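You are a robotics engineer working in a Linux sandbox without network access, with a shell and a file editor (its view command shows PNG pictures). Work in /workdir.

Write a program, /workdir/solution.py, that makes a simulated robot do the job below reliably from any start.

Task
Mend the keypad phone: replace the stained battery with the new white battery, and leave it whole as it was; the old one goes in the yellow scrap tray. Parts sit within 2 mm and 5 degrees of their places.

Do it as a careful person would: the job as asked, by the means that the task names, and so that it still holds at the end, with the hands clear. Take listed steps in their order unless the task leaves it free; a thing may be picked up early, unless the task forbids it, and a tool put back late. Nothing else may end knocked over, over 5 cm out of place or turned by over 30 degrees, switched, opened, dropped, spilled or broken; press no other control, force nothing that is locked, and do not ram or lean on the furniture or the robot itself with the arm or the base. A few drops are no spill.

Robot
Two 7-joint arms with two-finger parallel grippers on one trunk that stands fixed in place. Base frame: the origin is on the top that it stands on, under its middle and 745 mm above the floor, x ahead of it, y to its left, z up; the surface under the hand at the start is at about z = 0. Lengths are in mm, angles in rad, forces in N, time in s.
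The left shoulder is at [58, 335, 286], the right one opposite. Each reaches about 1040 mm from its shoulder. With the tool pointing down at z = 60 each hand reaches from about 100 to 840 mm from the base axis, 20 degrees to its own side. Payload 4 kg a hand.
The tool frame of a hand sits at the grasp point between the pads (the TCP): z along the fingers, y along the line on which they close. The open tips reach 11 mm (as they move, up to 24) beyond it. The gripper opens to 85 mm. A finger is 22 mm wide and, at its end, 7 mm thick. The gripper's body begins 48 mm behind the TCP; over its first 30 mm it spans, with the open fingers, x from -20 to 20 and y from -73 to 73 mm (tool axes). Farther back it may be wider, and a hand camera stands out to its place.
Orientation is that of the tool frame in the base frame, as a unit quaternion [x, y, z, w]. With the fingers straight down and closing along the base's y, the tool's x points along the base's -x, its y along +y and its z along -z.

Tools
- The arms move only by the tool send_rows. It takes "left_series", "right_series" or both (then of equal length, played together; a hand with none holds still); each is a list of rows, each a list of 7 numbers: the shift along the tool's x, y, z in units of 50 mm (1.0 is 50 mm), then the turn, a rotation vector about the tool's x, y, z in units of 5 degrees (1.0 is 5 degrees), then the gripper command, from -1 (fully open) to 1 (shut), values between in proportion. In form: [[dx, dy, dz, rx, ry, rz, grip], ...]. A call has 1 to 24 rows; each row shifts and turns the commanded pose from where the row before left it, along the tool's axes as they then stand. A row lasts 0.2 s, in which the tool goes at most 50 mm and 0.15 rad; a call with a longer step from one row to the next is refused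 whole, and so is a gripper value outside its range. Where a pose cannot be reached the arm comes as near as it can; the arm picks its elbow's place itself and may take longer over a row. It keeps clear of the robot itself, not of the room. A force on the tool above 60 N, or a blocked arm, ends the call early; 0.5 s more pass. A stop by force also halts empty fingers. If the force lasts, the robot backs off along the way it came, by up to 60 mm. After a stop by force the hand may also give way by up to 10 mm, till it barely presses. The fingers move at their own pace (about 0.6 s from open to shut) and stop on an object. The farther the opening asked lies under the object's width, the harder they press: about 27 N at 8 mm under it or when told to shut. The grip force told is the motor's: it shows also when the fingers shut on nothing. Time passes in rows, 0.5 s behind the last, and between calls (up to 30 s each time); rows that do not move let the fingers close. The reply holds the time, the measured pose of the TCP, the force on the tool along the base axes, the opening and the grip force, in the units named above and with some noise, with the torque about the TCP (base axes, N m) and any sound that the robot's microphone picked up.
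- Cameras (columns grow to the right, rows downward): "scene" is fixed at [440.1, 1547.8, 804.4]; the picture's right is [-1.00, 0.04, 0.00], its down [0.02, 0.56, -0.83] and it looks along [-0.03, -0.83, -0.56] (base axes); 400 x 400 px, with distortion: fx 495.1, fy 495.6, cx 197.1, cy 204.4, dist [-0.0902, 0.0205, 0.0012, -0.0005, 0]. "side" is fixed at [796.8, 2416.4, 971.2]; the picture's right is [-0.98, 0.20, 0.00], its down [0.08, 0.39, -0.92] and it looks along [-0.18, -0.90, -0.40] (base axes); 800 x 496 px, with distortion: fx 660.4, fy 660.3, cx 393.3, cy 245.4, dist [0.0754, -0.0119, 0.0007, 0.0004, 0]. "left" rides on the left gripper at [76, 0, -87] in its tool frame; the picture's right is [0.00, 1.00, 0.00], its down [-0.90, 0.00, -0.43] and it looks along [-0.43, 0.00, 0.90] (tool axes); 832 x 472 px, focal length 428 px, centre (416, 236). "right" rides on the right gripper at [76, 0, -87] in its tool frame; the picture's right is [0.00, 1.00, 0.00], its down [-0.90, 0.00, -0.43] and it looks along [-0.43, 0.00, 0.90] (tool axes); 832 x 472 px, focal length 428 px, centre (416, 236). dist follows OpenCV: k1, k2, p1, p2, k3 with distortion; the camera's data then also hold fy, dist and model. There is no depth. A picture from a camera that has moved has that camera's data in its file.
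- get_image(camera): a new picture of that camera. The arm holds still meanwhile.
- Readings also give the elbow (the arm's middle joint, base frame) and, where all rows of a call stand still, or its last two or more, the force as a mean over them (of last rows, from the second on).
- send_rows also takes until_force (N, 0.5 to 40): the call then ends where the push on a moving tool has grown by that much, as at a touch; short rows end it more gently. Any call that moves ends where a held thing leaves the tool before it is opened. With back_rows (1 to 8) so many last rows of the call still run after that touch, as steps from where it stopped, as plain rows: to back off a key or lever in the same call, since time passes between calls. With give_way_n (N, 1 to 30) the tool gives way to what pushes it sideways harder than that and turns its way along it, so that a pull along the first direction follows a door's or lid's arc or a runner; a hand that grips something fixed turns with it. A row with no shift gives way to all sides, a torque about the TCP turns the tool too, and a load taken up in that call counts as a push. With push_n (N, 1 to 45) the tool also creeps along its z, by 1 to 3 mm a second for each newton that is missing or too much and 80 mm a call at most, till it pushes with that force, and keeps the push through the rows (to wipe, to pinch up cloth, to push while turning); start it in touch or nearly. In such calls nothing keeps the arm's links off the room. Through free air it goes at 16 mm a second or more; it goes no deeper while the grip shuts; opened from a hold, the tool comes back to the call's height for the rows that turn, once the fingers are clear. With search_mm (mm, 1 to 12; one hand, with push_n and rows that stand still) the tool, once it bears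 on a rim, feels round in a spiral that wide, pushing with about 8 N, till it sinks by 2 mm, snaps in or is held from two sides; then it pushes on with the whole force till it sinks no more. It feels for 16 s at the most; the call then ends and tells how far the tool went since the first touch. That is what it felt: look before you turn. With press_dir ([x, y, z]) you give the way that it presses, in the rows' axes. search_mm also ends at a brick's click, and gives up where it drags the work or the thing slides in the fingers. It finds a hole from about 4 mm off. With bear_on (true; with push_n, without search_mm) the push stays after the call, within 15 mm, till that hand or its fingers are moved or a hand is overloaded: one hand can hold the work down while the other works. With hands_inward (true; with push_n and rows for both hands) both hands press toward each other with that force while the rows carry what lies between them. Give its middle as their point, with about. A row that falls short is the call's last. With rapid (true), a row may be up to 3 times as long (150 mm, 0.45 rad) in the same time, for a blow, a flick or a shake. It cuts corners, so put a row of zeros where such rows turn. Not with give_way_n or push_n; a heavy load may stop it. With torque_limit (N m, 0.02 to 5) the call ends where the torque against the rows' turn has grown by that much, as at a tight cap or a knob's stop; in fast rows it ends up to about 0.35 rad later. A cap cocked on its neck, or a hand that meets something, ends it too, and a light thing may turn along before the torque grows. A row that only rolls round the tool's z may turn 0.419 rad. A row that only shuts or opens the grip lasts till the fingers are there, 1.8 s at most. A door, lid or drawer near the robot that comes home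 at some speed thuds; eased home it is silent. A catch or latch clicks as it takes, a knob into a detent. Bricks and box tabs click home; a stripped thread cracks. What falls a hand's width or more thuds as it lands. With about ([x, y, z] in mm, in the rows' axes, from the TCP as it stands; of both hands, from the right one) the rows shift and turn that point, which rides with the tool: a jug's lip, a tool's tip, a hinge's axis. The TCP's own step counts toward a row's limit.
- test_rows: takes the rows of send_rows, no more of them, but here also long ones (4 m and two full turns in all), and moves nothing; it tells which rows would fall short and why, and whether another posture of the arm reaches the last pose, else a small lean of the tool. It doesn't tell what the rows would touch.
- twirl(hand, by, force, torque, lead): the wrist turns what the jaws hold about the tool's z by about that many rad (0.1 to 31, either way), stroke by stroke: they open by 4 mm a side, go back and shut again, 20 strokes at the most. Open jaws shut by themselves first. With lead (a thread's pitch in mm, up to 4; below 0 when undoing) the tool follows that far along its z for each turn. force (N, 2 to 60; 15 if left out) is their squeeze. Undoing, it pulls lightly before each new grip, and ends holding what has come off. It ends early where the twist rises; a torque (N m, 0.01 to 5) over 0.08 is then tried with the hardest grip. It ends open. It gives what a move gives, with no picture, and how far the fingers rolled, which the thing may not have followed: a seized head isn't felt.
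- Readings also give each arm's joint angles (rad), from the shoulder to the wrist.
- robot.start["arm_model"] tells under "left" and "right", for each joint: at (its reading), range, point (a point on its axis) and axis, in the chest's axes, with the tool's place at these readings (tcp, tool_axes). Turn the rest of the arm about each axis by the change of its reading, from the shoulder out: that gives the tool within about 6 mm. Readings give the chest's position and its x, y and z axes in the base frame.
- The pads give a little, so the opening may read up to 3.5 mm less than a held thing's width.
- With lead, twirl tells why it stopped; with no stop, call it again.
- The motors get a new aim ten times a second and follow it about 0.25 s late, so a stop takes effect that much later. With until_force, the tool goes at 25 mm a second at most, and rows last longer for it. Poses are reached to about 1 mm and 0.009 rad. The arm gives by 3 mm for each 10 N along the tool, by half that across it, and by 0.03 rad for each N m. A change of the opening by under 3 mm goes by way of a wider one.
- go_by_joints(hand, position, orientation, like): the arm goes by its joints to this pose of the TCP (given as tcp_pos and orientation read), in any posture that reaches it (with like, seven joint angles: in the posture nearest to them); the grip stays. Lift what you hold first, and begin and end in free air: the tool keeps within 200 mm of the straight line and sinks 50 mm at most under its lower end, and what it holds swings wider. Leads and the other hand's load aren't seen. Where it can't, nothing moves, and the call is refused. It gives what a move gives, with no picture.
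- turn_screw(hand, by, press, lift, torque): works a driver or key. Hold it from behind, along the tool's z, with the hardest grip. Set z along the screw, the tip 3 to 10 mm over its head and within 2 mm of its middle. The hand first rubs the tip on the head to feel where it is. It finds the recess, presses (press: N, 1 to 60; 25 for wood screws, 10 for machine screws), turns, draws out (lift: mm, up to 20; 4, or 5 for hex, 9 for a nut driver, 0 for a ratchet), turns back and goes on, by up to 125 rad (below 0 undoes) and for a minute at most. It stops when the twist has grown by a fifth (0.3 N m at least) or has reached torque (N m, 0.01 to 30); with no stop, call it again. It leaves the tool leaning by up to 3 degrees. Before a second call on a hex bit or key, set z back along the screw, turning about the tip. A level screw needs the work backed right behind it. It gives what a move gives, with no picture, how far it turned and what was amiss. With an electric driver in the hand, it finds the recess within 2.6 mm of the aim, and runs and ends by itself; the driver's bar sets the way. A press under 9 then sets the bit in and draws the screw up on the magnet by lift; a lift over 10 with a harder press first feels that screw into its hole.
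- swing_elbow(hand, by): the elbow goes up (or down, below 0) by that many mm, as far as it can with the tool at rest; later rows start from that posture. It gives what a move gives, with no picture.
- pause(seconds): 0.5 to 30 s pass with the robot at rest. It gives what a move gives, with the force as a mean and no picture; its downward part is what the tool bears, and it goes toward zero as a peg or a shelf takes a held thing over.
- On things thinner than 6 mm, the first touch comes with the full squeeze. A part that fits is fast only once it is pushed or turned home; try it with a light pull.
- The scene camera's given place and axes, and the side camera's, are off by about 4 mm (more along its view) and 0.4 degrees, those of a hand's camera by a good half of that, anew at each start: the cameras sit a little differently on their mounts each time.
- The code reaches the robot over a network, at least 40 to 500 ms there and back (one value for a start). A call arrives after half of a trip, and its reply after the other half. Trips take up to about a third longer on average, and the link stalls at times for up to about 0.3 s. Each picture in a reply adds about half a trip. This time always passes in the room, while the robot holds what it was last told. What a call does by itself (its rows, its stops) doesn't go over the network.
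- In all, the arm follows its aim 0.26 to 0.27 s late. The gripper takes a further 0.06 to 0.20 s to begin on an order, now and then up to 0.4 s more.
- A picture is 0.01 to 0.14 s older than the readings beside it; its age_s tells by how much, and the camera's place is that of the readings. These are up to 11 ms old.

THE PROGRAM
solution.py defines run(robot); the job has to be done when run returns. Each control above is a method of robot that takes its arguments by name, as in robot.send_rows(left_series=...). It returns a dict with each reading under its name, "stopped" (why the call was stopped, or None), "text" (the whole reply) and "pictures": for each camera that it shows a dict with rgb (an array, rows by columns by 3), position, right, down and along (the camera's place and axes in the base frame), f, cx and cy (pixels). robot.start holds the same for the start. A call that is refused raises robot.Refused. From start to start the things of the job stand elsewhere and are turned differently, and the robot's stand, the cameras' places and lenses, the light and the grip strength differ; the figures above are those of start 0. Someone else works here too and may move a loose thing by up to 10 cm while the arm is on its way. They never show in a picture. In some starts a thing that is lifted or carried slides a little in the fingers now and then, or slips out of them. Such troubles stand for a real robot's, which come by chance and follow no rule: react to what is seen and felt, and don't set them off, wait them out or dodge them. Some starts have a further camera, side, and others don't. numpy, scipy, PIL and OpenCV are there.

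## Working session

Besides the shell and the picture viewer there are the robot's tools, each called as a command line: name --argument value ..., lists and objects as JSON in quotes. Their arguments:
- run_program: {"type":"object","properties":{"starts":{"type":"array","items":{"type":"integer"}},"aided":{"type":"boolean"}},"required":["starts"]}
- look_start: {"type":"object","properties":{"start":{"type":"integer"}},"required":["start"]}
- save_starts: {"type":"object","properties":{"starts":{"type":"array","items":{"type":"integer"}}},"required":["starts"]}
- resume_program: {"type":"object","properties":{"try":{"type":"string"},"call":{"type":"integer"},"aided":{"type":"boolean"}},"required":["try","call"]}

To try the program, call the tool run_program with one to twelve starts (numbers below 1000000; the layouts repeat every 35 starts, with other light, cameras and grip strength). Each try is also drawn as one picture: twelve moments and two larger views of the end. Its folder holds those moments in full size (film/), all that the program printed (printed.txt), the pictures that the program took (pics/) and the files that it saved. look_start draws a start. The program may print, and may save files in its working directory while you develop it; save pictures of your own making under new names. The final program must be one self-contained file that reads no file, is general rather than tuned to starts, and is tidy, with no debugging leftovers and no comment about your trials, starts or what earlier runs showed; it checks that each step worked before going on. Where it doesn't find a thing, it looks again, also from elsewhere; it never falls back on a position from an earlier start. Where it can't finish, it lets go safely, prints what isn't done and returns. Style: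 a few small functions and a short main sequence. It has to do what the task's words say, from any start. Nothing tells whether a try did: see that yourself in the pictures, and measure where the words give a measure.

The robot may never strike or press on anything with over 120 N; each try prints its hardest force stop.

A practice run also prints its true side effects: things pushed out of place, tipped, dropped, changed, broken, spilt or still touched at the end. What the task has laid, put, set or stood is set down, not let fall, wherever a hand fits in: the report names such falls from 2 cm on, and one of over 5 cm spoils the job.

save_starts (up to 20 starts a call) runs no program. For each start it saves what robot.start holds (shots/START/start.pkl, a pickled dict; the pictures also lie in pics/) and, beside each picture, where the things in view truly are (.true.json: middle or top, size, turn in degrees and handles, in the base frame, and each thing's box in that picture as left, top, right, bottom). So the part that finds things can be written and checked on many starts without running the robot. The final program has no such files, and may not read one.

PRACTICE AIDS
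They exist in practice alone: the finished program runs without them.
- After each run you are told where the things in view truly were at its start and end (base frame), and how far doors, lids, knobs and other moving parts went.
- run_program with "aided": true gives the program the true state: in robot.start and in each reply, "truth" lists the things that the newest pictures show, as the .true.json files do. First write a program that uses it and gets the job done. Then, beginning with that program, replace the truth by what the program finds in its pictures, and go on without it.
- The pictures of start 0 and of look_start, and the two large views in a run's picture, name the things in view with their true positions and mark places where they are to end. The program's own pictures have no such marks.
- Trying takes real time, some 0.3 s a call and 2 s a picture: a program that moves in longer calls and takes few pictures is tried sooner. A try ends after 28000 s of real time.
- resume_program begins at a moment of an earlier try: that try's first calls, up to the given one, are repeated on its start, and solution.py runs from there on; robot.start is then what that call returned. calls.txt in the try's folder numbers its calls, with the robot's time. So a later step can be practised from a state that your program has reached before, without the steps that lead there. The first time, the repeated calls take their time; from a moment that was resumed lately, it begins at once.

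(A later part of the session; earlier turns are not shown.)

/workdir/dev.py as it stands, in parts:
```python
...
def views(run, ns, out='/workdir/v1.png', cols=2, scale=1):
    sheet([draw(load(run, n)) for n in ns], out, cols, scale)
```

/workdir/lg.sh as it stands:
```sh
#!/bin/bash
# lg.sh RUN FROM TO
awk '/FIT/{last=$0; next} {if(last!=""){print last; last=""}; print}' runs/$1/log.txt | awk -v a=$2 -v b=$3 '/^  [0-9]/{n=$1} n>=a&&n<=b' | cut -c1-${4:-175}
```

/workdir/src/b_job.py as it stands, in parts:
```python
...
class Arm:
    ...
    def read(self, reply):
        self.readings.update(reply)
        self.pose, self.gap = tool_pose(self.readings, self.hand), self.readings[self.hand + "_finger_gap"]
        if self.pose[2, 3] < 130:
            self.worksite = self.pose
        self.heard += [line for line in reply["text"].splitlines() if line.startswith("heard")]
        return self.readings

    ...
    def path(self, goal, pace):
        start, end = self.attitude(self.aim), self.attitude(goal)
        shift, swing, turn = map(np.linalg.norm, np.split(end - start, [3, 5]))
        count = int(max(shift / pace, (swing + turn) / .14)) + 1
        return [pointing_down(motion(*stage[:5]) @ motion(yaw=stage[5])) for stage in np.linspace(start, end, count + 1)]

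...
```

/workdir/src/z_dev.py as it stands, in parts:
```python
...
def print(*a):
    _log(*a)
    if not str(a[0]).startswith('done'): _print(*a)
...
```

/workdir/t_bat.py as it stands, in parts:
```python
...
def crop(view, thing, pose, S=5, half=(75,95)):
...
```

```bash
cd /workdir && python3 scan.py 024; grep FOUND runs/024_start3/log.txt | tail -5; tail -30 runs/024_start3/log.txt | grep FIT | tail -3; grep "FOUND\|DROPPED" runs/024_start11/log.txt; grep FIT runs/024_start11/log.txt | tail -3
```

```text
0 | 44:DROP-c 45:AGAIN 56:TOUCH-pick 57:TOUCH-pick 65:TOUCH-pick 66:TOUCH-pick 70:DRAG 74:AGAIN 87:TOUCH-pick 88:TOUCH-pick 96:TOUCH-pick | 125:DROP-s 126:AGAIN 132:AGAIN | 170:DROP-w 171:AGAIN 190:in-w | 214:DROP-c 215:AGAIN 235:in-c | [245]
1 | 41:DROP-c 42:AGAIN | 85:DROP-s 86:AGAIN 92:AGAIN | 129:DROP-w 130:AGAIN 151:in-w 156:in-w | 178:DROP-c 179:AGAIN 211:in-c(slid [0.3, 1.9, 1.0, -3.4, -0.2, 0.1]) | [221]
2 | 42:DROP-c 43:AGAIN | 82:DROP-s 83:AGAIN 92:UPSIDEDOWN-s 94:AGAIN 109:UPSIDEDOWN-s | 143:DROP-w 144:AGAIN 166:in-w | 187:DROP-c 188:AGAIN 207:in-c | [217]
3 | 44:DROP-c 45:AGAIN | 82:DROP-s 83:AGAIN 89:AGAIN | 126:DROP-w 127:AGAIN 133:UPSIDEDOWN-w 141:TOUCH-pick 142:TOUCH-pick 150:TOUCH-pick 151:TOUCH-pick 155:DRAG 159:AGAIN 163:UPSIDEDOWN-w 199:TIPPED 201:AGAIN 219:in-w | 240:DROP-c 241:AGAIN 252:TOUCH-pick 253:TOUCH-pick 261:TOUCH-pick 262:TOUCH-pick 266:DRAG 270:AGAIN 293:stopped: could not find the cover; not done: snap the cover on [295]
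5 | 41:DROP-c 42:AGAIN 46:UPSIDEDOWN-c 82:TIPPED 84:AGAIN | 119:DROP-s 120:AGAIN 126:AGAIN | 163:DROP-w 164:AGAIN 175:AGAIN 193:in-w | 216:DROP-c 217:AGAIN 237:in-c | [247]
7 | 42:DROP-c 43:AGAIN | 80:DROP-s 81:AGAIN 87:AGAIN | 125:DROP-w 126:AGAIN 147:TOUCH-pick 157:in-w | 179:DROP-c 180:AGAIN 199:in-c | [209]
8 | 43:DROP-c 44:AGAIN | 78:DROP-s 79:AGAIN | 97:DROP-w 98:AGAIN 104:UPSIDEDOWN-w 140:TIPPED 142:AGAIN 158:LOST 159:AGAIN 170:TOUCH-pick 171:TOUCH-pick 186:in-w 191:in-w | 212:DROP-c 213:AGAIN 222:UPSIDEDOWN-c 256:TIPPED 258:AGAIN 277:in-c | [287]
10 | 42:DROP-c 43:AGAIN | 78:DROP-s 79:AGAIN 87:AGAIN | 126:DROP-w 127:AGAIN 145:in-w(slid [0.2, 0.5, 2.6, 0.0, -0.4, -0.9]) | 168:DROP-c 169:AGAIN 187:in-c(slid [-0.6, -0.8, -0.5, 2.4, 0.0, -0.3]) | [197]
11 | 41:DROP-c 42:AGAIN | 80:TOUCH-pick 81:TOUCH-pick 85:DRAG 89:AGAIN 109:AGAIN 137:DROP-s 138:AGAIN 161:stopped: could not find the stained battery; not done: put the stained battery in the tray [163]
12 | 41:DROP-c 42:AGAIN 53:TOUCH-pick | 80:DROP-s 81:AGAIN 87:AGAIN | 126:DROP-w 127:AGAIN 138:TOUCH-pick 139:TOUCH-pick 145:TOUCH-pick 146:TOUCH-pick 150:DRAG 155:AGAIN 168:TOUCH-pick 169:TOUCH-pick 177:TOUCH-pick 178:TOUCH-pick 182:DRAG 187:AGAIN 206:in-w 211:in-w 216:in-w 221:in-w 226:in-w 231:in-w 236:in-w 241:in-w 246:in-w 251:in-w 275:stopped: could not find the holder; not done: fit the white battery, snap the cover on [277]
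13 | 42:DROP-c 43:AGAIN | 79:DROP-s 80:AGAIN 86:AGAIN | 123:DROP-w 124:AGAIN 143:in-w | 164:DROP-c 165:AGAIN 183:in-c | [193]
29 | 41:DROP-c 42:AGAIN 53:TOUCH-pick 54:TOUCH-pick 62:TOUCH-pick 63:TOUCH-pick 67:DRAG 70:AGAIN | 106:DROP-s 107:AGAIN 113:UPSIDEDOWN-s | 128:DROP-w 129:AGAIN 147:in-w(slid [-1.1, 0.4, 3.1, 0.0, -0.2, 0.2]) | 169:DROP-c 170:AGAIN 190:in-c | [200]
     FOUND stained battery [364.97 431.79 32.68 0.00 0.00 44.09] TRUE [364.0, 432.0, 31.0] -136.0 0
     FOUND white battery [411.25 576.43 -1.98 180.00 0.00 21.72] TRUE [411.0, 577.0, 3.0] -158.0 180
     FOUND white battery [402.88 587.54 -1.18 180.00 0.00 21.74] TRUE [403.0, 588.0, 3.0] -158.0 180
     FOUND white battery [315.59 576.72 12.58 0.00 0.00 -47.01] TRUE [315.0, 577.0, 10.0] 133.0 0
     FOUND cover [417.64 546.60 19.24 -36.54 0.11 44.76] TRUE [419.0, 545.0, 16.0] -135.0 36
     FIT cover [287, 289] free4 match 0.14 [305.59 745.01 6.99 0.00 0.00 -52.51] TRUE [405.0, 560.0, 23.0] -135.0 90
     FIT cover [287, 289] free6 match 0.12 [304.57 744.59 4.99 5.66 -2.24 -49.44] TRUE [405.0, 560.0, 23.0] -135.0 90
     FIT cover [287, 289] free6 match 0.12 [305.38 743.55 8.19 4.17 0.46 -54.24] TRUE [405.0, 560.0, 23.0] -135.0 90
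     DROPPED cover 5 8
     FOUND cover [353.29 558.61 7.33 0.00 0.00 44.00] TRUE [353.0, 558.0, 4.0] -136.0 0
     FOUND stained battery [437.00 533.75 17.42 0.00 0.00 43.70] TRUE [436.0, 536.0, 28.0] -135.0 46
     FOUND stained battery [435.39 536.75 29.02 -37.25 -0.67 43.94] TRUE [436.0, 536.0, 28.0] -135.0 46
     DROPPED stained battery 6 9
     FIT stained battery [159, 161] free4 match 0.21 [465.09 508.45 28.40 0.00 0.00 16.75] TRUE [345.0, 430.0, 30.0] 178.0 76
     FIT stained battery [159, 161] free6 match 0.26 [472.78 502.96 48.71 -3.96 6.22 23.82] TRUE [345.0, 430.0, 30.0] 178.0 76
     FIT stained battery [159, 161] free6 match 0.45 [466.82 508.47 36.83 -24.54 32.96 17.51] TRUE [345.0, 430.0, 30.0] 178.0 76
```

```bash
cd /workdir && cat dev.py; python3 - <<'E'
from PIL import Image
ims=[Image.open(f'runs/024_start{s}/film.png').crop((640,600,1280,1000)) for s in (3,11,12)]
o=Image.new('RGB',(1280,800))
for i,im in enumerate(ims): o.paste(im,((i%2)*640,(i//2)*400))
o.save('v2.png')
E
```

```text
import glob, pickle, os, numpy as np, cv2
from PIL import Image
exec(open('/workdir/src/a_vision.py').read())
exec(open('/workdir/src/b_job.py').read())
np.set_printoptions(precision=2, suppress=True, linewidth=220)
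def show(p):
    return None if p is None else np.r_[p[:3,3], np.degrees(Rotation.from_matrix(p[:3,:3]).as_euler('xyz'))]
def files(run):
    d = '/workdir/runs/' + run.rstrip('/')
    vs = sorted(glob.glob(d+'/v*.pkl'))
    ps = sorted(p for p in glob.glob(d+'/pics/*.png') if not os.path.basename(p).startswith('000'))
    return {int(os.path.basename(v)[1:-4]): (v, p) for v, p in zip(vs, ps)}
def load(run, n, mount=None):
    v, p = files(run)[n]
    m = pickle.load(open(v,'rb'))
    rgb = np.array(Image.open(p).convert('RGB'))
    view = View({**m['reply'], 'pictures': {m['hand']: {**m['pic'], 'rgb': rgb}}}, m['hand'], m['mount'] if mount is None else mount)
    view.raw, view.meta, view.n = rgb, m, n
    return view
def draw(view, items=(), scale=1):
    im = cv2.resize(view.raw, None, fx=scale, fy=scale, interpolation=cv2.INTER_CUBIC)
    for thing, pose in items:
        for u in view.project(carry(pose, outline(thing)[0])):
            cv2.circle(im, (int((u[0]+.5)*scale), int((u[1]+.5)*scale)), 1, (0,255,0), -1)
    cv2.putText(im, str(view.n), (5,20), 0, .7, (255,255,0), 2)
    return im
def sheet(ims, out, cols=2, scale=1):
    ims = [cv2.resize(i, None, fx=scale, fy=scale, interpolation=cv2.INTER_AREA if scale<1 else cv2.INTER_CUBIC) for i in ims]
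    h = max(i.shape[0] for i in ims); w = max(i.shape[1] for i in ims)
    M = np.zeros((h*((len(ims)+cols-1)//cols), w*cols, 3), np.uint8)
    for k,i in enumerate(ims): M[k//cols*h:k//cols*h+i.shape[0], k%cols*w:k%cols*w+i.shape[1]] = i
    Image.fromarray(M).save(out)
def views(run, ns, out='/workdir/v1.png', cols=2, scale=1):
    sheet([draw(load(run, n)) for n in ns], out, cols, scale)
```

View /workdir/v2.png

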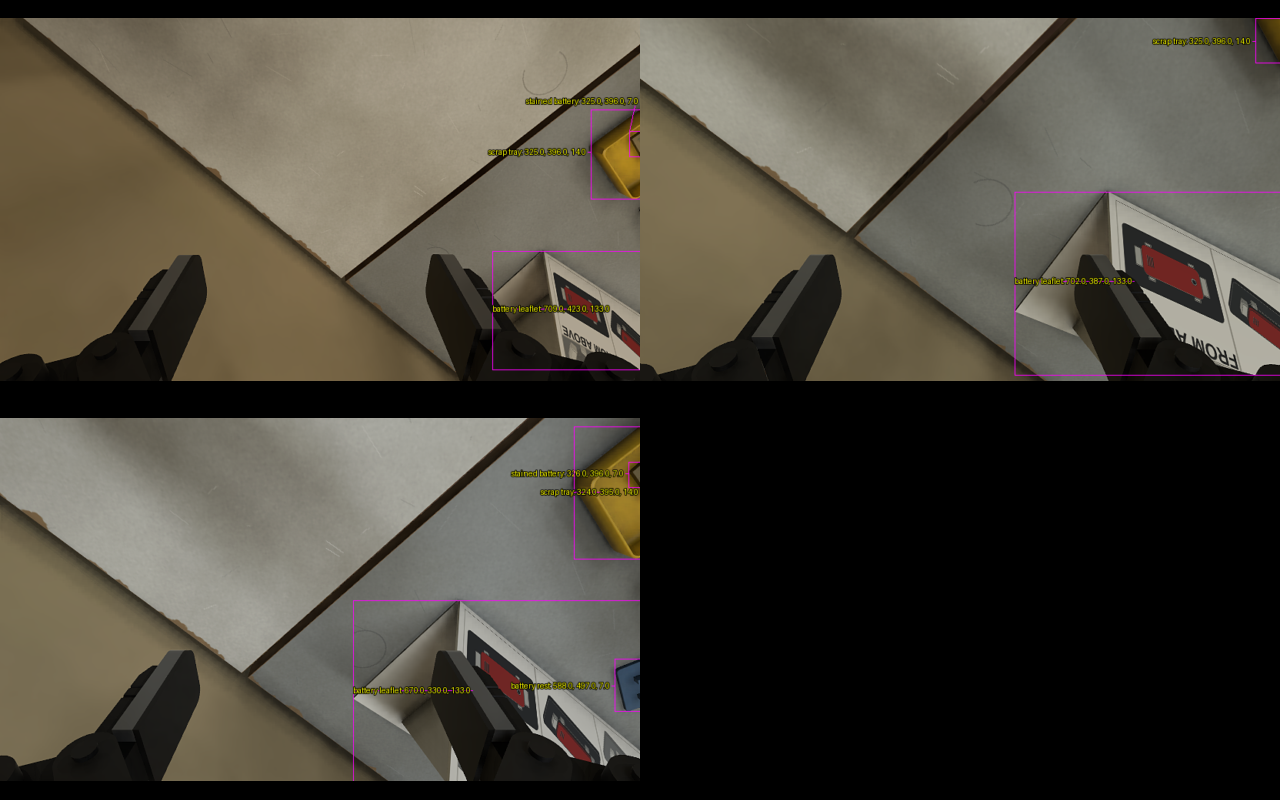

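```bash
cd /workdir && ./lg.sh 024_start11 62 92 180; grep "CAL" runs/024_start11/log.txt
```

```text
  62 t138.6 let_go<set_down<lay<lay_cover_aside n3 319.0 570.6 63.4 0.0 -0.3 45.0 f 1 gap 58.1 
  63 LOOK locate<lay_cover_aside 
     FIT cover [63] free4 match 1.00 [319.22 571.45 7.35 0.00 0.00 44.95] TRUE [319.0, 571.0, 4.0] -135.0 0
done: take the cover off
  64 t140.4 open_to<pick n1 319.0 570.6 63.8 -0.0 -0.1 45.0 f 0 gap 48.1 
  65 t141.8 travel<close_in<pick n2 319.4 571.0 104.0 0.0 -0.3 45.0 f 1 gap 48.1 
  66 t143.7 travel<close_in<pick n5 455.5 513.6 104.0 0.1 -0.0 45.0 f 1 gap 48.1 
  67 LOOK close_in<pick 
     FIT stained battery [67] free4 match 1.00 [456.74 514.22 37.25 0.00 0.00 44.84] TRUE [457.0, 513.0, 34.0] -135.0 0
  68 t147.0 feel<close_in<pick n9 456.5 513.4 68.3 -0.0 -0.1 44.5 f 0 gap 48.1 
  69 LOOK close_in<pick 
     FIT stained battery [67, 69] free4 match 1.00 [456.75 514.28 37.61 0.00 0.00 44.76] TRUE [457.0, 513.0, 34.0] -135.0 0
  70 t149.6 feel<close_in<pick n6 458.0 514.4 55.3 -0.0 -0.1 44.5 f 0 gap 48.1 
  71 t150.7 feel<settle<close_in<pick n1 456.7 514.8 55.3 -0.0 -0.1 44.5 f 1 gap 48.1 
  72 LOOK close_in<pick 
     FIT stained battery [72] free4 match 1.00 [456.67 513.93 36.94 0.00 0.00 44.81] TRUE [457.0, 513.0, 34.0] -135.0 0
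  73 t152.7 open_to<lift<pick n1 457.0 514.7 55.4 -0.0 -0.1 45.0 f 0 gap 33.8 
  74 t154.3 feel<lift<pick n4 456.4 514.5 62.4 -0.0 -0.1 45.0 f 1 gap 33.8 
  75 t155.4 lift<pick n1 456.6 514.6 71.6 0.0 -0.3 45.0 f 1 gap 22.0 
  76 t156.9 open_to<pick n1 456.4 514.4 71.2 -0.0 -0.1 45.0 f 1 gap 41.1 
  77 t158.0 travel<close_in<pick n1 456.2 513.7 105.9 -0.1 -0.2 45.0 f 0 gap 41.1 
  78 t159.1 travel<close_in<pick n1 456.3 513.7 106.7 -0.0 -0.1 45.0 f 1 gap 41.1 
  79 LOOK close_in<pick 
     FIT stained battery [79] free6 match 0.69 [449.97 511.38 23.92 20.54 12.23 44.10] TRUE [449.0, 521.0, 37.0] -135.0 10
  80 t163.3 feel<close_in<pick n12 461.4 508.1 61.1 18.6 10.9 43.9 f 1 gap 41.1 ['stopped in row 12 TOUCH']
  81 t164.9 feel<settle<close_in<pick n15 461.0 507.6 61.2 18.8 11.3 43.9 f 1 gap 41.1 ['stopped in row 3 TOUCH']
  82 LOOK close_in<pick 
     FIT stained battery [82] free6 match 0.62 [446.35 515.25 21.28 39.72 54.55 68.55] TRUE [449.0, 521.0, 37.0] -135.0 10
  83 t166.9 travel<drag_clear<pick n1 461.9 508.5 65.8 19.3 11.6 43.9 f 0 gap 41.1 
  84 t167.9 travel<drag_clear<pick n1 459.3 510.1 66.4 21.1 12.4 44.4 f 1 gap 41.1 
  85 t169.4 open_to<drag_clear<pick n1 459.3 509.7 66.1 21.0 12.6 44.4 f 1 gap 0.0 
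  86 t170.8 feel<drag_clear<pick n12 459.7 509.5 62.9 21.0 12.6 44.4 f 1 gap 0.0 ['stopped in row 3 TOUCH']
  87 t176.5 drag_clear<pick n24 411.3 553.7 46.6 20.9 12.3 44.3 f 1 gap 0.0 
  88 t178.0 drag_clear<pick n3 411.6 553.1 76.5 20.9 12.3 44.3 f 1 gap 0.0 
  89 t179.5 travel<find<find_again n3 411.0 553.7 169.9 20.8 12.2 44.3 f 1 gap 0.0 
  90 t182.5 travel<find<find_again n11 411.7 553.0 169.6 0.1 -2.9 -14.3 f 0 gap 0.0 
  91 LOOK find<find_again 
  92 t186.5 travel<find<find_again n12 411.8 552.5 169.7 -0.1 -2.9 77.6 f 1 gap 0.0 
     CAL [2.13 -1.85 1.90 0.20 -0.30 0.19] ['[463.21 520.41 38.86 0.00 0.00 44.91]', '[463.17 520.32 13.61 0.00 0.00 44.89]']
```

```bash
cd /workdir && ./lg.sh 024_start12 126 262 180 | grep -v "^ *[0-9]* t.*travel<find"
```

```text
  126 t231.1 open_to<insert<fit_new n1 512.1 506.8 73.5 0.0 0.4 38.8 f 0 gap 22.3 
     DROPPED white battery 1 7
  129 LOOK find<find_again 
  131 LOOK find<find_again 
     FIT white battery [129, 131] free6 match 1.00 [547.90 510.76 11.82 -15.43 2.48 45.77] TRUE [548.0, 510.0, 8.0] -134.0 12
     FOUND white battery [547.90 510.76 11.82 -15.43 2.48 45.77] TRUE [548.0, 510.0, 8.0] -134.0 12
  132 t243.9 open_to<pick n1 513.1 506.6 169.3 0.2 -3.1 66.4 f 1 gap 48.0 
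  133 t245.6 travel<close_in<pick n5 537.3 524.5 169.0 -15.2 2.2 45.7 f 0 gap 48.0 
  134 t246.9 travel<close_in<pick n3 537.7 525.5 76.9 -15.2 2.3 45.6 f 1 gap 48.0 
  135 LOOK close_in<pick 
     FIT white battery [135] free6 match 1.00 [547.50 510.54 10.01 -11.35 3.51 45.54] TRUE [548.0, 510.0, 8.0] -134.0 12
  136 t249.8 feel<close_in<pick n9 545.3 516.0 40.8 -11.0 3.2 45.3 f 1 gap 48.0 
  137 LOOK close_in<pick 
     FIT white battery [135, 137] free6 match 1.00 [547.46 510.91 10.74 -11.47 2.69 45.77] TRUE [548.0, 510.0, 8.0] -134.0 12
  138 t251.4 feel<close_in<pick n6 545.3 515.7 40.7 -10.9 3.3 45.3 f 1 gap 48.0 ['stopped in row 3 TOUCH']
  139 t252.8 feel<settle<close_in<pick n9 544.8 515.9 41.0 -11.3 3.0 45.4 f 1 gap 48.0 ['stopped in row 4 TOUCH']
  140 LOOK close_in<pick 
     FIT white battery [140] free6 match 1.00 [547.08 510.51 10.44 -11.15 3.17 45.60] TRUE [548.0, 510.0, 8.0] -134.0 12
  141 t254.2 open_to<pick n1 544.8 516.1 41.4 -11.3 3.0 45.4 f 2 gap 41.4 
  142 t255.3 travel<close_in<pick n2 544.5 515.3 77.2 -11.4 3.0 45.4 f 1 gap 40.6 
  143 t256.1 travel<close_in<pick n1 539.6 521.9 76.7 -11.4 2.9 45.9 f 1 gap 40.6 
  144 LOOK close_in<pick 
     FIT white battery [144] free6 match 1.00 [547.32 510.50 9.91 -11.00 3.65 45.51] TRUE [548.0, 510.0, 8.0] -134.0 12
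  145 t259.5 feel<close_in<pick n9 544.4 516.7 41.3 -11.0 3.5 45.9 f 1 gap 40.6 ['stopped in row 9 TOUCH']
  146 t260.8 feel<settle<close_in<pick n10 544.3 516.4 41.3 -11.0 3.5 45.9 f 1 gap 40.6 ['stopped in row 3 TOUCH']
  147 LOOK close_in<pick 
     FIT white battery [147] free6 match 1.00 [547.04 510.72 10.27 -11.03 3.12 45.58] TRUE [548.0, 510.0, 8.0] -134.0 12
  148 t262.2 travel<drag_clear<pick n1 544.0 516.4 53.9 -11.1 3.5 45.9 f 1 gap 41.0 
  149 t263.1 travel<drag_clear<pick n1 544.8 514.8 53.6 -11.1 3.5 45.4 f 1 gap 40.7 
  150 t264.4 open_to<drag_clear<pick n1 544.8 514.8 53.5 -11.1 3.5 45.4 f 1 gap 0.0 
  151 t267.1 feel<drag_clear<pick n13 544.9 513.5 33.9 -11.1 3.5 45.4 f 1 gap 0.0 ['stopped in row 10 TOUCH']
  152 t272.6 drag_clear<pick n24 560.2 570.1 26.6 -11.1 3.8 45.2 f 1 gap 0.0 
  153 t273.4 drag_clear<pick n1 560.7 572.1 25.6 -11.1 3.8 45.2 f 1 gap 0.0 
  154 t274.9 drag_clear<pick n4 560.0 572.1 55.3 -11.0 3.7 45.2 f 1 gap 0.0 
  157 LOOK find<find_again 
  159 LOOK find<find_again 
  161 LOOK find<find_again 
     FIT white battery [157, 161] free6 match 1.00 [554.43 524.05 7.88 -11.00 4.17 45.51] TRUE [555.0, 524.0, 6.0] -135.0 9
     FOUND white battery [554.43 524.05 7.88 -11.00 4.17 45.51] TRUE [555.0, 524.0, 6.0] -135.0 9
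  162 t300.9 open_to<pick n1 559.2 572.1 169.1 0.1 -2.8 25.4 f 1 gap 48.4 
  163 t302.6 travel<close_in<pick n5 548.3 537.0 169.4 -10.9 4.0 45.6 f 0 gap 48.8 
  164 t303.9 travel<close_in<pick n3 547.5 536.9 74.1 -11.0 4.0 45.5 f 1 gap 48.8 
  165 LOOK close_in<pick 
     FIT white battery [165] free6 match 1.00 [554.58 524.07 8.69 -8.38 2.53 45.15] TRUE [555.0, 524.0, 6.0] -135.0 9
  166 t306.5 feel<close_in<pick n8 551.6 528.3 39.6 -8.3 2.4 45.2 f 0 gap 48.8 
  167 LOOK close_in<pick 
     FIT white battery [165, 167] free6 match 1.00 [554.51 524.53 9.73 -8.74 2.18 45.27] TRUE [555.0, 524.0, 6.0] -135.0 9
  168 t308.1 feel<close_in<pick n6 552.0 528.2 39.6 -8.2 2.4 45.2 f 1 gap 48.8 ['stopped in row 3 TOUCH']
  169 t309.6 feel<settle<close_in<pick n9 552.1 528.1 39.5 -8.2 2.4 45.2 f 1 gap 48.8 ['stopped in row 4 TOUCH']
  170 LOOK close_in<pick 
     FIT white battery [170] free6 match 1.00 [554.18 524.16 9.05 -8.51 2.42 45.24] TRUE [555.0, 524.0, 6.0] -135.0 9
  171 t311.0 open_to<pick n1 552.2 528.4 40.3 -8.6 2.1 45.2 f 1 gap 40.9 
  172 t312.1 travel<close_in<pick n2 551.7 527.8 77.0 -8.6 2.1 45.2 f 1 gap 40.9 
  173 t312.9 travel<close_in<pick n1 548.3 532.8 76.8 -9.0 1.9 45.2 f 1 gap 40.9 
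  174 LOOK close_in<pick 
     FIT white battery [174] free6 match 1.00 [554.87 524.37 8.73 -8.57 2.85 45.07] TRUE [555.0, 524.0, 6.0] -135.0 9
  175 t315.8 feel<close_in<pick n9 552.1 529.0 40.5 -8.9 2.6 45.2 f 1 gap 40.3 
  176 LOOK close_in<pick 
     FIT white battery [174, 176] free6 match 0.74 [554.55 524.43 9.51 -8.63 2.10 45.32] TRUE [555.0, 524.0, 6.0] -135.0 9
  177 t317.6 feel<close_in<pick n6 552.1 528.7 40.4 -8.9 2.6 45.2 f 2 gap 40.7 ['stopped in row 3 TOUCH']
  178 t319.0 feel<settle<close_in<pick n9 552.2 528.9 40.4 -8.9 2.6 45.2 f 2 gap 40.7 ['stopped in row 4 TOUCH']
  179 LOOK close_in<pick 
     FIT white battery [179] free6 match 1.00 [554.36 524.30 9.27 -8.67 2.27 45.24] TRUE [555.0, 524.0, 6.0] -135.0 9
  180 t320.3 travel<drag_clear<pick n1 551.7 528.9 53.7 -8.9 2.6 45.3 f 1 gap 40.7 
  181 t321.2 travel<drag_clear<pick n1 551.5 528.1 53.9 -8.6 2.1 45.3 f 1 gap 40.7 
  182 t322.4 open_to<drag_clear<pick n1 551.4 528.0 54.0 -8.6 2.1 45.3 f 1 gap 0.0 
  183 t325.3 feel<drag_clear<pick n13 552.8 527.8 32.6 -8.6 2.1 45.3 f 1 gap 0.0 ['stopped in row 11 TOUCH']
  184 t330.8 drag_clear<pick n24 567.5 584.6 30.0 -8.7 2.0 45.2 f 5 gap 0.0 
  185 t331.6 drag_clear<pick n1 568.0 585.9 29.9 -8.7 2.1 45.1 f 5 gap 0.0 
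  186 t333.1 drag_clear<pick n4 568.3 585.8 58.7 -8.6 2.1 45.2 f 0 gap 0.0 
  189 LOOK find<find_again 
  191 LOOK find<find_again 
     FIT white battery [189, 191] free4 match 1.00 [576.77 567.93 6.35 0.00 0.00 61.47] TRUE [577.0, 568.0, 3.0] -119.0 0
     FOUND white battery [576.77 567.93 6.35 0.00 0.00 61.47] TRUE [577.0, 568.0, 3.0] -119.0 0
  192 t344.6 open_to<pick n1 568.3 585.2 168.4 -0.1 -3.0 72.0 f 1 gap 48.4 
  193 t345.6 travel<close_in<pick n2 576.9 567.7 168.9 0.0 -0.2 61.3 f 0 gap 48.9 
  194 t346.9 travel<close_in<pick n3 576.8 568.2 71.9 0.0 -0.2 61.5 f 1 gap 48.9 
  195 LOOK close_in<pick 
     FIT white battery [195] free4 match 1.00 [576.06 567.89 5.86 0.00 0.00 61.47] TRUE [577.0, 568.0, 3.0] -119.0 0
  196 t349.7 feel<close_in<pick n9 576.3 568.5 35.6 0.0 -0.2 61.5 f 1 gap 48.6 
  197 LOOK close_in<pick 
     FIT white battery [195, 197] free4 match 1.00 [575.93 567.81 6.29 0.00 0.00 61.40] TRUE [577.0, 568.0, 3.0] -119.0 0
  198 t351.6 feel<close_in<pick n5 575.9 568.1 23.6 0.0 -0.2 61.5 f 0 gap 48.9 
  199 t352.5 feel<settle<close_in<pick n1 575.9 567.9 24.0 -0.0 -0.3 61.5 f 1 gap 48.9 
  200 LOOK close_in<pick 
     FIT white battery [200] free4 match 1.00 [575.86 567.98 6.05 0.00 0.00 61.46] TRUE [577.0, 568.0, 3.0] -119.0 0
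  201 t354.1 open_to<lift<pick n1 576.5 567.5 24.2 -0.2 -0.0 61.3 f 1 gap 34.0 
  202 t355.5 feel<lift<pick n4 576.4 567.5 29.7 -0.2 -0.1 61.5 f 3 gap 34.0 
  203 t357.0 lift<pick n4 576.7 568.1 72.2 -0.2 -0.0 61.5 f 0 gap 34.0 
  204 t359.1 travel<bring<insert<fit_new n7 456.2 512.7 73.3 -0.2 -0.2 45.1 f 0 gap 34.0 
  205 LOOK insert<fit_new 
     FIT holder [205] free3 match 1.00 [461.44 521.90 13.95 0.00 0.00 47.09] TRUE [462.0, 522.0, 15.0] -133.0 0
  206 LOOK insert<fit_new 
     INHAND white battery [-0.19 -0.44 18.12 0.16 0.08 -0.28] was [-0.02 -0.70 17.91 0.16 -0.04 -0.06]
  207 t363.2 feel<insert<fit_new n3 456.6 513.7 66.3 -0.1 -0.1 44.7 f 1 gap 34.0 
  208 t364.3 feel<insert<fit_new n2 457.2 513.4 63.3 -0.3 0.4 44.7 f 1 gap 34.0 
  209 t366.1 feel<insert<fit_new n10 456.4 513.9 60.4 -0.3 0.4 44.7 f 1 gap 34.0 ['stopped in row 6 TOUCH']
  210 t367.5 insert<fit_new n4 457.1 513.4 66.1 -0.3 0.4 44.6 f 0 gap 34.0 
  211 LOOK insert<fit_new 
     INHAND white battery [-0.55 -0.29 17.73 0.16 0.17 -0.28] was [-0.19 -0.44 18.12 0.16 0.08 -0.28]
  212 t370.7 feel<insert<fit_new n1 457.1 513.8 65.7 -0.0 -0.1 45.2 f 2 gap 34.0 
  213 t371.9 feel<insert<fit_new n2 457.2 513.4 62.3 -0.1 -0.1 44.7 f 1 gap 34.0 
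  214 t373.8 feel<insert<fit_new n10 457.4 513.8 59.7 -0.1 -0.1 44.7 f 1 gap 34.0 ['stopped in row 6 TOUCH']
  215 t375.2 insert<fit_new n4 456.7 513.7 65.8 -0.1 -0.1 44.7 f 1 gap 34.0 
  216 LOOK insert<fit_new 
     INHAND white battery [-0.52 -0.25 17.48 0.16 0.13 -0.19] was [-0.55 -0.29 17.73 0.16 0.17 -0.28]
  217 t378.0 feel<insert<fit_new n1 456.6 513.6 65.5 -0.1 0.0 45.2 f 1 gap 34.0 
  218 t379.1 feel<insert<fit_new n2 457.5 513.2 61.9 -0.1 0.0 45.2 f 1 gap 34.0 
  219 t381.0 feel<insert<fit_new n10 457.7 513.7 59.3 -0.1 0.3 45.3 f 1 gap 34.0 ['stopped in row 6 TOUCH']
  220 t382.5 insert<fit_new n4 457.0 513.4 64.7 -0.1 0.3 45.2 f 1 gap 34.0 
  221 LOOK insert<fit_new 
     INHAND white battery [-0.40 -0.44 17.18 0.16 0.23 -0.21] was [-0.52 -0.25 17.48 0.16 0.13 -0.19]
  222 t386.2 feel<insert<fit_new n1 457.6 514.3 64.4 -0.1 0.3 44.7 f 0 gap 34.0 
  223 t387.3 feel<insert<fit_new n2 457.9 514.3 62.2 -0.0 0.3 44.7 f 1 gap 34.0 
  224 t389.0 feel<insert<fit_new n10 457.8 513.4 59.7 -0.0 0.3 44.7 f 0 gap 34.0 ['stopped in row 5 TOUCH']
  225 t390.5 insert<fit_new n4 458.0 514.5 66.1 -0.1 0.3 44.7 f 1 gap 34.0 
  226 LOOK insert<fit_new 
     INHAND white battery [-0.64 -0.34 17.65 0.16 0.20 -0.23] was [-0.40 -0.44 17.18 0.16 0.23 -0.21]
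  227 t393.7 feel<insert<fit_new n1 456.8 513.5 64.7 -0.0 0.3 44.7 f 1 gap 34.0 
  228 t394.8 feel<insert<fit_new n2 456.8 513.8 62.7 -0.0 0.3 45.2 f 1 gap 34.0 
  229 t396.8 feel<insert<fit_new n10 456.9 512.7 60.4 -0.1 0.3 45.2 f 0 gap 34.0 ['stopped in row 7 TOUCH']
  230 t398.2 insert<fit_new n4 456.6 513.4 66.6 -0.1 0.3 45.2 f 1 gap 34.0 
  231 LOOK insert<fit_new 
     INHAND white battery [-0.75 -0.10 17.66 0.16 0.22 -0.19] was [-0.64 -0.34 17.65 0.16 0.20 -0.23]
  232 t401.3 feel<insert<fit_new n1 456.0 514.9 64.6 -0.5 -0.0 44.7 f 1 gap 34.0 
  233 t402.4 feel<insert<fit_new n2 456.9 514.6 62.1 0.1 0.2 44.7 f 1 gap 34.0 
  234 t404.2 feel<insert<fit_new n10 456.6 514.4 59.7 -0.1 0.1 44.7 f 1 gap 34.0 ['stopped in row 6 TOUCH']
  235 t405.6 insert<fit_new n4 456.6 514.2 65.8 -0.1 0.1 44.7 f 1 gap 34.0 
  236 LOOK insert<fit_new 
     INHAND white battery [-0.86 -0.40 17.46 0.16 0.11 -0.17] was [-0.75 -0.10 17.66 0.16 0.22 -0.19]
  237 t408.7 feel<insert<fit_new n1 458.5 513.7 65.7 -0.0 0.3 45.2 f 1 gap 34.0 
  238 t409.7 feel<insert<fit_new n2 457.8 513.1 62.2 -0.5 -0.0 45.2 f 1 gap 34.0 
  239 t411.8 feel<insert<fit_new n10 458.1 513.0 59.2 -0.5 -0.0 45.2 f 1 gap 34.0 ['stopped in row 7 TOUCH']
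  240 t413.2 insert<fit_new n4 458.0 512.9 65.2 -0.5 -0.0 45.2 f 1 gap 34.0 
  241 LOOK insert<fit_new 
     INHAND white battery [-0.58 -0.44 17.79 0.16 0.13 -0.13] was [-0.86 -0.40 17.46 0.16 0.11 -0.17]
  242 t416.2 feel<insert<fit_new n1 458.4 514.1 64.8 0.1 0.3 44.7 f 1 gap 34.0 
  243 t417.3 feel<insert<fit_new n2 458.2 514.5 62.3 0.2 0.3 44.7 f 1 gap 34.0 
  244 t419.1 feel<insert<fit_new n10 457.2 514.7 59.9 -0.3 0.1 45.3 f 0 gap 34.0 ['stopped in row 6 TOUCH']
  245 t420.6 insert<fit_new n4 458.6 515.4 65.9 -0.3 0.1 45.2 f 1 gap 34.0 
  246 LOOK insert<fit_new 
     INHAND white battery [-0.82 -0.51 17.74 0.16 0.22 -0.16] was [-0.58 -0.44 17.79 0.16 0.13 -0.13]
  247 t424.5 feel<insert<fit_new n2 456.9 512.0 65.6 0.2 0.3 44.7 f 1 gap 34.0 
  248 t425.6 feel<insert<fit_new n2 455.9 513.5 62.4 -0.3 0.1 44.8 f 1 gap 34.0 
  249 t427.3 feel<insert<fit_new n10 455.8 513.4 60.4 -0.2 0.1 44.7 f 0 gap 34.0 ['stopped in row 5 TOUCH']
  250 t428.8 insert<fit_new n4 456.6 513.1 66.3 -0.2 0.1 44.7 f 0 gap 34.0 
  251 LOOK insert<fit_new 
     INHAND white battery [-0.88 -0.37 17.55 0.16 0.14 -0.15] was [-0.82 -0.51 17.74 0.16 0.22 -0.16]
  252 t432.2 feel<insert<fit_new n1 457.5 514.1 64.8 -0.2 0.1 45.2 f 1 gap 34.0 
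  253 t433.3 feel<insert<fit_new n2 456.6 513.0 62.7 -0.2 0.1 45.2 f 0 gap 34.0 
  254 t435.1 feel<insert<fit_new n10 457.6 513.4 59.3 -0.2 0.1 45.3 f 1 gap 34.0 ['stopped in row 6 TOUCH']
  255 t436.6 insert<fit_new n4 457.2 513.6 65.1 -0.3 0.1 45.2 f 1 gap 34.0 
  256 t438.7 feel<set_down<insert<fit_new n6 457.5 513.6 59.2 -0.2 0.1 45.3 f 1 gap 34.0 ['stopped in row 6 TOUCH']
  257 t439.9 open_to<let_go<set_down<insert<fit_new n1 457.4 513.7 59.2 -0.2 0.1 45.3 f 1 gap 46.0 
  258 t441.2 let_go<set_down<insert<fit_new n3 457.6 513.8 99.4 -0.3 0.1 45.3 f 0 gap 46.0 
  261 LOOK find<find_holder<insert<fit_new 
```

```bash
cd /workdir && awk '/LOOK find<find_holder/{f=1} f' runs/024_start12/log.txt | grep -v travel | cut -c1-150 | head -40; python3 - <<'E'
from dev import *
views('024_start12',[205,261,263,265],scale=.75)
import re
devs=[]
for d in sorted(glob.glob('runs/0[12]*_start*')):
    if not os.path.exists(d+'/log.txt'): continue
    L=open(d+'/log.txt').read()
    c=re.findall(r"CAL \[(.*?)\] \['\[(.*?)\]', '\[(.*?)\]'\]", L)
    if not c: continue
    h=np.array(c[-1][2].split(),float)
    for m in re.finditer(r'LOOK insert<fit_(\w+) *\n *FIT holder \[\d+\] free3 match (\S+) \[(.*?)\]',L):
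        p=np.array(m[3].split(),float); dy=(p[5]-h[5]+90)%180-90
        devs.append((np.hypot(*(p-h)[:2]),abs(dy),float(m[2]),m[1],d))
a=np.array([x[:3] for x in devs]); print(len(a), np.percentile(a,[1,10,50,90,99],axis=0))
for x in sorted(devs,key=lambda x:-x[0])[:8]: print(x)
for x in sorted(devs,key=lambda x:-x[1])[:5]: print(x)
for x in sorted(devs,key=lambda x:x[2])[:5]: print(x)
E
```

```text
  261 LOOK find<find_holder<insert<fit_new 
  263 LOOK find<find_holder<insert<fit_new 
  265 LOOK find<find_holder<insert<fit_new 
  267 LOOK find<find_holder<insert<fit_new 
  269 LOOK find<find_holder<insert<fit_new 
  271 LOOK find<find_holder<insert<fit_new 
     FIT holder [269, 271] free4 match 0.06 [315.71 728.19 -0.57 0.00 0.00 60.52] TRUE [462.0, 522.0, 15.0] -133.0 0
     FIT holder [269, 271] free4 match 0.15 [305.85 743.50 -24.46 0.00 0.00 45.28] TRUE [462.0, 522.0, 15.0] -133.0 0
     FIT holder [269, 271] free4 match 0.28 [303.48 747.49 -30.33 0.00 0.00 44.96] TRUE [462.0, 522.0, 15.0] -133.0 0
     FIT holder [269, 271] free6 match 0.08 [319.51 730.89 1.92 -0.52 -2.91 60.97] TRUE [462.0, 522.0, 15.0] -133.0 0
     FIT holder [269, 271] free6 match 0.15 [303.92 726.53 8.36 -20.52 4.37 48.40] TRUE [462.0, 522.0, 15.0] -133.0 0
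     FIT holder [269, 271] free4 match 0.04 [323.62 728.54 7.61 0.00 0.00 78.23] TRUE [462.0, 522.0, 15.0] -133.0 0
     FIT holder [269, 271] free4 match 0.06 [315.71 728.19 -0.57 0.00 0.00 60.52] TRUE [462.0, 522.0, 15.0] -133.0 0
     FIT holder [269, 271] free6 match 0.04 [322.19 733.23 10.26 -1.34 -9.94 75.32] TRUE [462.0, 522.0, 15.0] -133.0 0
     FIT holder [269, 271] free6 match 0.07 [318.94 719.92 20.41 -8.85 -8.26 66.31] TRUE [462.0, 522.0, 15.0] -133.0 0
  273 LOOK find<find_holder<insert<fit_new 
     FIT holder [269, 271] free4 match 0.03 [298.87 722.50 7.52 0.00 0.00 174.59] TRUE [462.0, 522.0, 15.0] -133.0 0
     FIT holder [269, 271] free4 match 0.04 [298.65 726.08 6.66 0.00 0.00 -179.65] TRUE [462.0, 522.0, 15.0] -133.0 0
     FIT holder [269, 271] free4 match 0.04 [301.82 722.22 5.61 0.00 0.00 178.54] TRUE [462.0, 522.0, 15.0] -133.0 0
     FIT holder [269, 271] free6 match 0.03 [299.77 727.23 0.68 -1.93 -0.33 -178.69] TRUE [462.0, 522.0, 15.0] -133.0 0
     FIT holder [269, 271] free6 match 0.04 [303.59 720.56 9.93 1.96 -8.79 -177.44] TRUE [462.0, 522.0, 15.0] -133.0 0
     FIT holder [269, 271] free4 match 0.03 [303.08 715.23 12.60 0.00 0.00 165.89] TRUE [462.0, 522.0, 15.0] -133.0 0
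     FIT holder [269, 271] free4 match 0.03 [298.87 722.50 7.52 0.00 0.00 174.59] TRUE [462.0, 522.0, 15.0] -133.0 0
     FIT holder [269, 271] free6 match 0.05 [312.66 715.36 12.93 4.07 -7.91 178.73] TRUE [462.0, 522.0, 15.0] -133.0 0
     FIT holder [269, 271] free6 match 0.05 [309.00 712.75 24.18 -1.39 -27.96 -166.43] TRUE [462.0, 522.0, 15.0] -133.0 0
     FIT holder [269, 271] free4 match 0.05 [299.89 724.17 -9.91 0.00 0.00 -179.04] TRUE [462.0, 522.0, 15.0] -133.0 0
     FIT holder [269, 271] free4 match 0.04 [297.25 723.39 -3.13 0.00 0.00 -177.94] TRUE [462.0, 522.0, 15.0] -133.0 0
     FIT holder [269, 271] free4 match 0.04 [299.53 723.46 -10.24 0.00 0.00 179.21] TRUE [462.0, 522.0, 15.0] -133.0 0
     FIT holder [269, 271] free6 match 0.05 [293.80 721.47 -9.89 -4.71 5.80 177.50] TRUE [462.0, 522.0, 15.0] -133.0 0
     FIT holder [269, 271] free6 match 0.05 [298.73 721.71 1.36 0.38 8.64 -177.15] TRUE [462.0, 522.0, 15.0] -133.0 0
     FIT holder [269, 271] free4 match 0.04 [303.86 716.67 5.96 0.00 0.00 176.96] TRUE [462.0, 522.0, 15.0] -133.0 0
     FIT holder [269, 271] free4 match 0.05 [299.89 724.17 -9.91 0.00 0.00 -179.04] TRUE [462.0, 522.0, 15.0] -133.0 0
     FIT holder [269, 271] free6 match 0.05 [302.58 718.71 -0.65 -6.59 -3.73 179.57] TRUE [462.0, 522.0, 15.0] -133.0 0
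     FIT holder [269, 271] free6 match 0.05 [271.84 721.18 -6.61 -9.78 22.64 176.51] TRUE [462.0, 522.0, 15.0] -133.0 0
  275 LOOK find<find_holder<insert<fit_new 
stopped: could not find the holder; not done: fit the white battery, snap the cover on
  276 t482.8 withdraw n1 618.4 492.2 319.1 -0.1 -19.8 24.5 f 0 gap 46.0 
  277 t484.1 open_to<withdraw n1 618.4 492.2 319.1 -0.1 -19.8 24.5 f 1 gap 84.6 
97 [[0.02 0.   0.73]
 [0.11 0.01 0.75]
 [0.3  0.04 1.  ]
 [0.6  0.08 1.  ]
 [1.67 0.21 1.  ]]
(np.float64(2.6821819475941484), np.float64(2.0), 1.0, 'new', 'runs/024_start12')
(np.float64(1.632666530556681), np.float64(0.03999999999999204), 0.78, 'cover', 'runs/020_start9')
(np.float64(1.3495184326269678), np.float64(0.0799999999999983), 0.78, 'cover', 'runs/017_start35')
(np.float64(1.174436034869482), np.float64(0.009999999999990905), 0.82, 'cover', 'runs/024_start7')
(np.float64(1.0387011119663114), np.float64(0.03999999999999204), 0.82, 'cover', 'runs/021_start29')
(np.float64(0.7902531240052231), np.float64(0.0799999999999983), 0.78, 'cover', 'runs/017_start39')
(np.float64(0.7234638899074696), np.float64(0.060000000000002274), 0.76, 'cover', 'runs/017_start36')
(np.float64(0.7201388754955605), np.float64(0.09000000000000341), 0.75, 'cover', 'runs/021_start23')
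(np.float64(2.6821819475941484), np.float64(2.0), 1.0, 'new', 'runs/024_start12')
(np.float64(0.060000000000002274), np.float64(0.14000000000000057), 0.85, 'cover', 'runs/021_start24')
(np.float64(0.38052595180880344), np.float64(0.09999999999999432), 1.0, 'new', 'runs/021_start23')
(np.float64(0.713862731902976), np.float64(0.09000000000000341), 1.0, 'new', 'runs/017_start34')
(np.float64(0.38183766184075013), np.float64(0.09000000000000341), 0.69, 'cover', 'runs/019_start1')
(np.float64(0.38183766184075013), np.float64(0.09000000000000341), 0.69, 'cover', 'runs/019_start1')
(np.float64(0.4742362280551836), np.float64(0.009999999999990905), 0.73, 'cover', 'runs/018_start21')
(np.float64(0.48083261120688314), np.float64(0.04999999999999716), 0.74, 'cover', 'runs/016_start33')
(np.float64(0.3383784863137488), np.float64(0.0799999999999983), 0.74, 'cover', 'runs/017_start41')
(np.float64(0.13038404810404775), np.float64(0.0799999999999983), 0.74, 'cover', 'runs/017_start42')
```

View /workdir/v1.png

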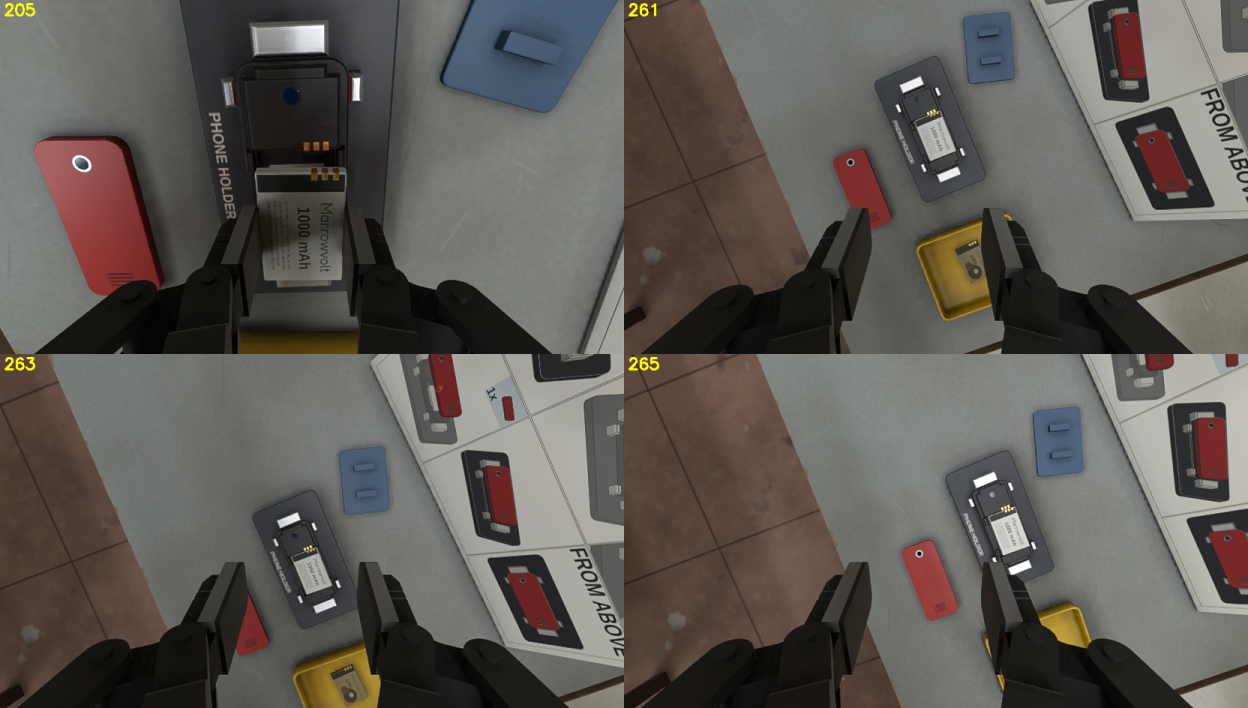

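```bash
cd /workdir && ./lg.sh 024_start3 244 274 180 | grep -v "^ *[0-9]* t.*travel<find"; python3 - <<'E'
from dev import *
views('024_start3',[243,254,263,272],scale=.75)
E
```

```text
  245 LOOK find<find_again 
     FIT cover [243, 245] free6 match 1.00 [417.64 546.60 19.24 -36.54 0.11 44.76] TRUE [419.0, 545.0, 16.0] -135.0 36
     FOUND cover [417.64 546.60 19.24 -36.54 0.11 44.76] TRUE [419.0, 545.0, 16.0] -135.0 36
  246 t398.5 open_to<pick n1 462.9 520.0 169.7 0.2 -3.1 70.9 f 1 gap 59.8 
  247 t400.7 travel<close_in<pick n8 391.2 574.1 170.5 -36.9 -0.1 44.9 f 1 gap 59.8 
  248 t401.9 travel<close_in<pick n3 391.6 574.1 72.3 -36.9 0.0 45.0 f 2 gap 59.8 
  249 LOOK close_in<pick 
     FIT cover [249] free6 match 1.00 [418.09 546.71 19.96 -36.24 -0.32 44.85] TRUE [419.0, 545.0, 16.0] -135.0 36
  250 t404.5 feel<close_in<pick n8 405.4 559.2 44.6 -36.4 -0.4 45.1 f 1 gap 59.8 
  251 LOOK close_in<pick 
     FIT cover [249, 251] free6 match 1.00 [418.02 546.57 19.86 -36.00 -0.23 44.81] TRUE [419.0, 545.0, 16.0] -135.0 36
  252 t406.9 feel<close_in<pick n6 410.5 554.8 36.1 -36.3 -0.3 44.9 f 0 gap 59.8 ['stopped in row 6 TOUCH']
  253 t408.2 feel<settle<close_in<pick n3 410.7 554.9 36.0 -36.1 -0.3 45.0 f 2 gap 59.8 ['stopped in row 3 TOUCH']
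  254 LOOK close_in<pick 
     FIT cover [254] free6 match 1.00 [417.94 546.51 19.74 -36.00 -0.18 44.78] TRUE [419.0, 545.0, 16.0] -135.0 36
  255 t409.6 open_to<pick n1 410.6 554.8 35.9 -36.0 -0.2 45.0 f 1 gap 53.1 
  256 t410.6 travel<close_in<pick n2 410.7 554.6 75.0 -36.0 -0.3 45.1 f 1 gap 53.1 
  257 t411.4 travel<close_in<pick n1 390.7 573.4 74.7 -36.1 -0.3 45.0 f 0 gap 53.1 
  258 LOOK close_in<pick 
     FIT cover [258] free6 match 1.00 [417.94 546.73 19.84 -36.32 -0.36 44.95] TRUE [419.0, 545.0, 16.0] -135.0 36
  259 t413.9 feel<close_in<pick n8 405.3 559.6 44.5 -36.0 -0.2 45.0 f 1 gap 53.1 
  260 LOOK close_in<pick 
     FIT cover [258, 260] free6 match 1.00 [417.87 546.62 19.92 -36.30 -0.32 44.90] TRUE [419.0, 545.0, 16.0] -135.0 36
  261 t416.3 feel<close_in<pick n6 409.7 554.8 35.3 -36.0 -0.2 45.0 f 0 gap 53.1 ['stopped in row 6 TOUCH']
  262 t417.7 feel<settle<close_in<pick n2 410.1 554.9 35.4 -36.4 -0.6 44.5 f 1 gap 52.8 ['stopped in row 2 TOUCH']
  263 LOOK close_in<pick 
     FIT cover [263] free6 match 1.00 [417.89 546.27 19.74 -35.98 -0.17 44.79] TRUE [419.0, 545.0, 16.0] -135.0 36
  264 t419.1 travel<drag_clear<pick n1 411.8 554.8 60.2 -36.3 -0.7 44.6 f 1 gap 52.9 
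  265 t419.9 travel<drag_clear<pick n1 408.3 557.3 59.6 -36.4 0.1 45.2 f 1 gap 52.9 
  266 t421.3 open_to<drag_clear<pick n1 408.3 557.1 59.5 -36.4 0.1 45.1 f 1 gap 0.1 
  267 t424.1 feel<drag_clear<pick n13 407.9 556.7 39.1 -36.4 0.1 45.1 f 2 gap 0.1 ['stopped in row 11 TOUCH']
  268 t428.5 drag_clear<pick n19 388.2 576.0 21.7 -36.7 0.1 44.9 f 5 gap 0.1 
  269 t429.9 drag_clear<pick n4 387.3 576.7 48.9 -36.4 -0.2 44.9 f 1 gap 0.1 
  272 LOOK find<find_again 
  274 LOOK find<find_again 
     FIT cover [272, 274] free6 match 0.08 [404.81 558.24 10.10 -31.21 6.16 -132.75] TRUE [405.0, 560.0, 23.0] -135.0 90
```

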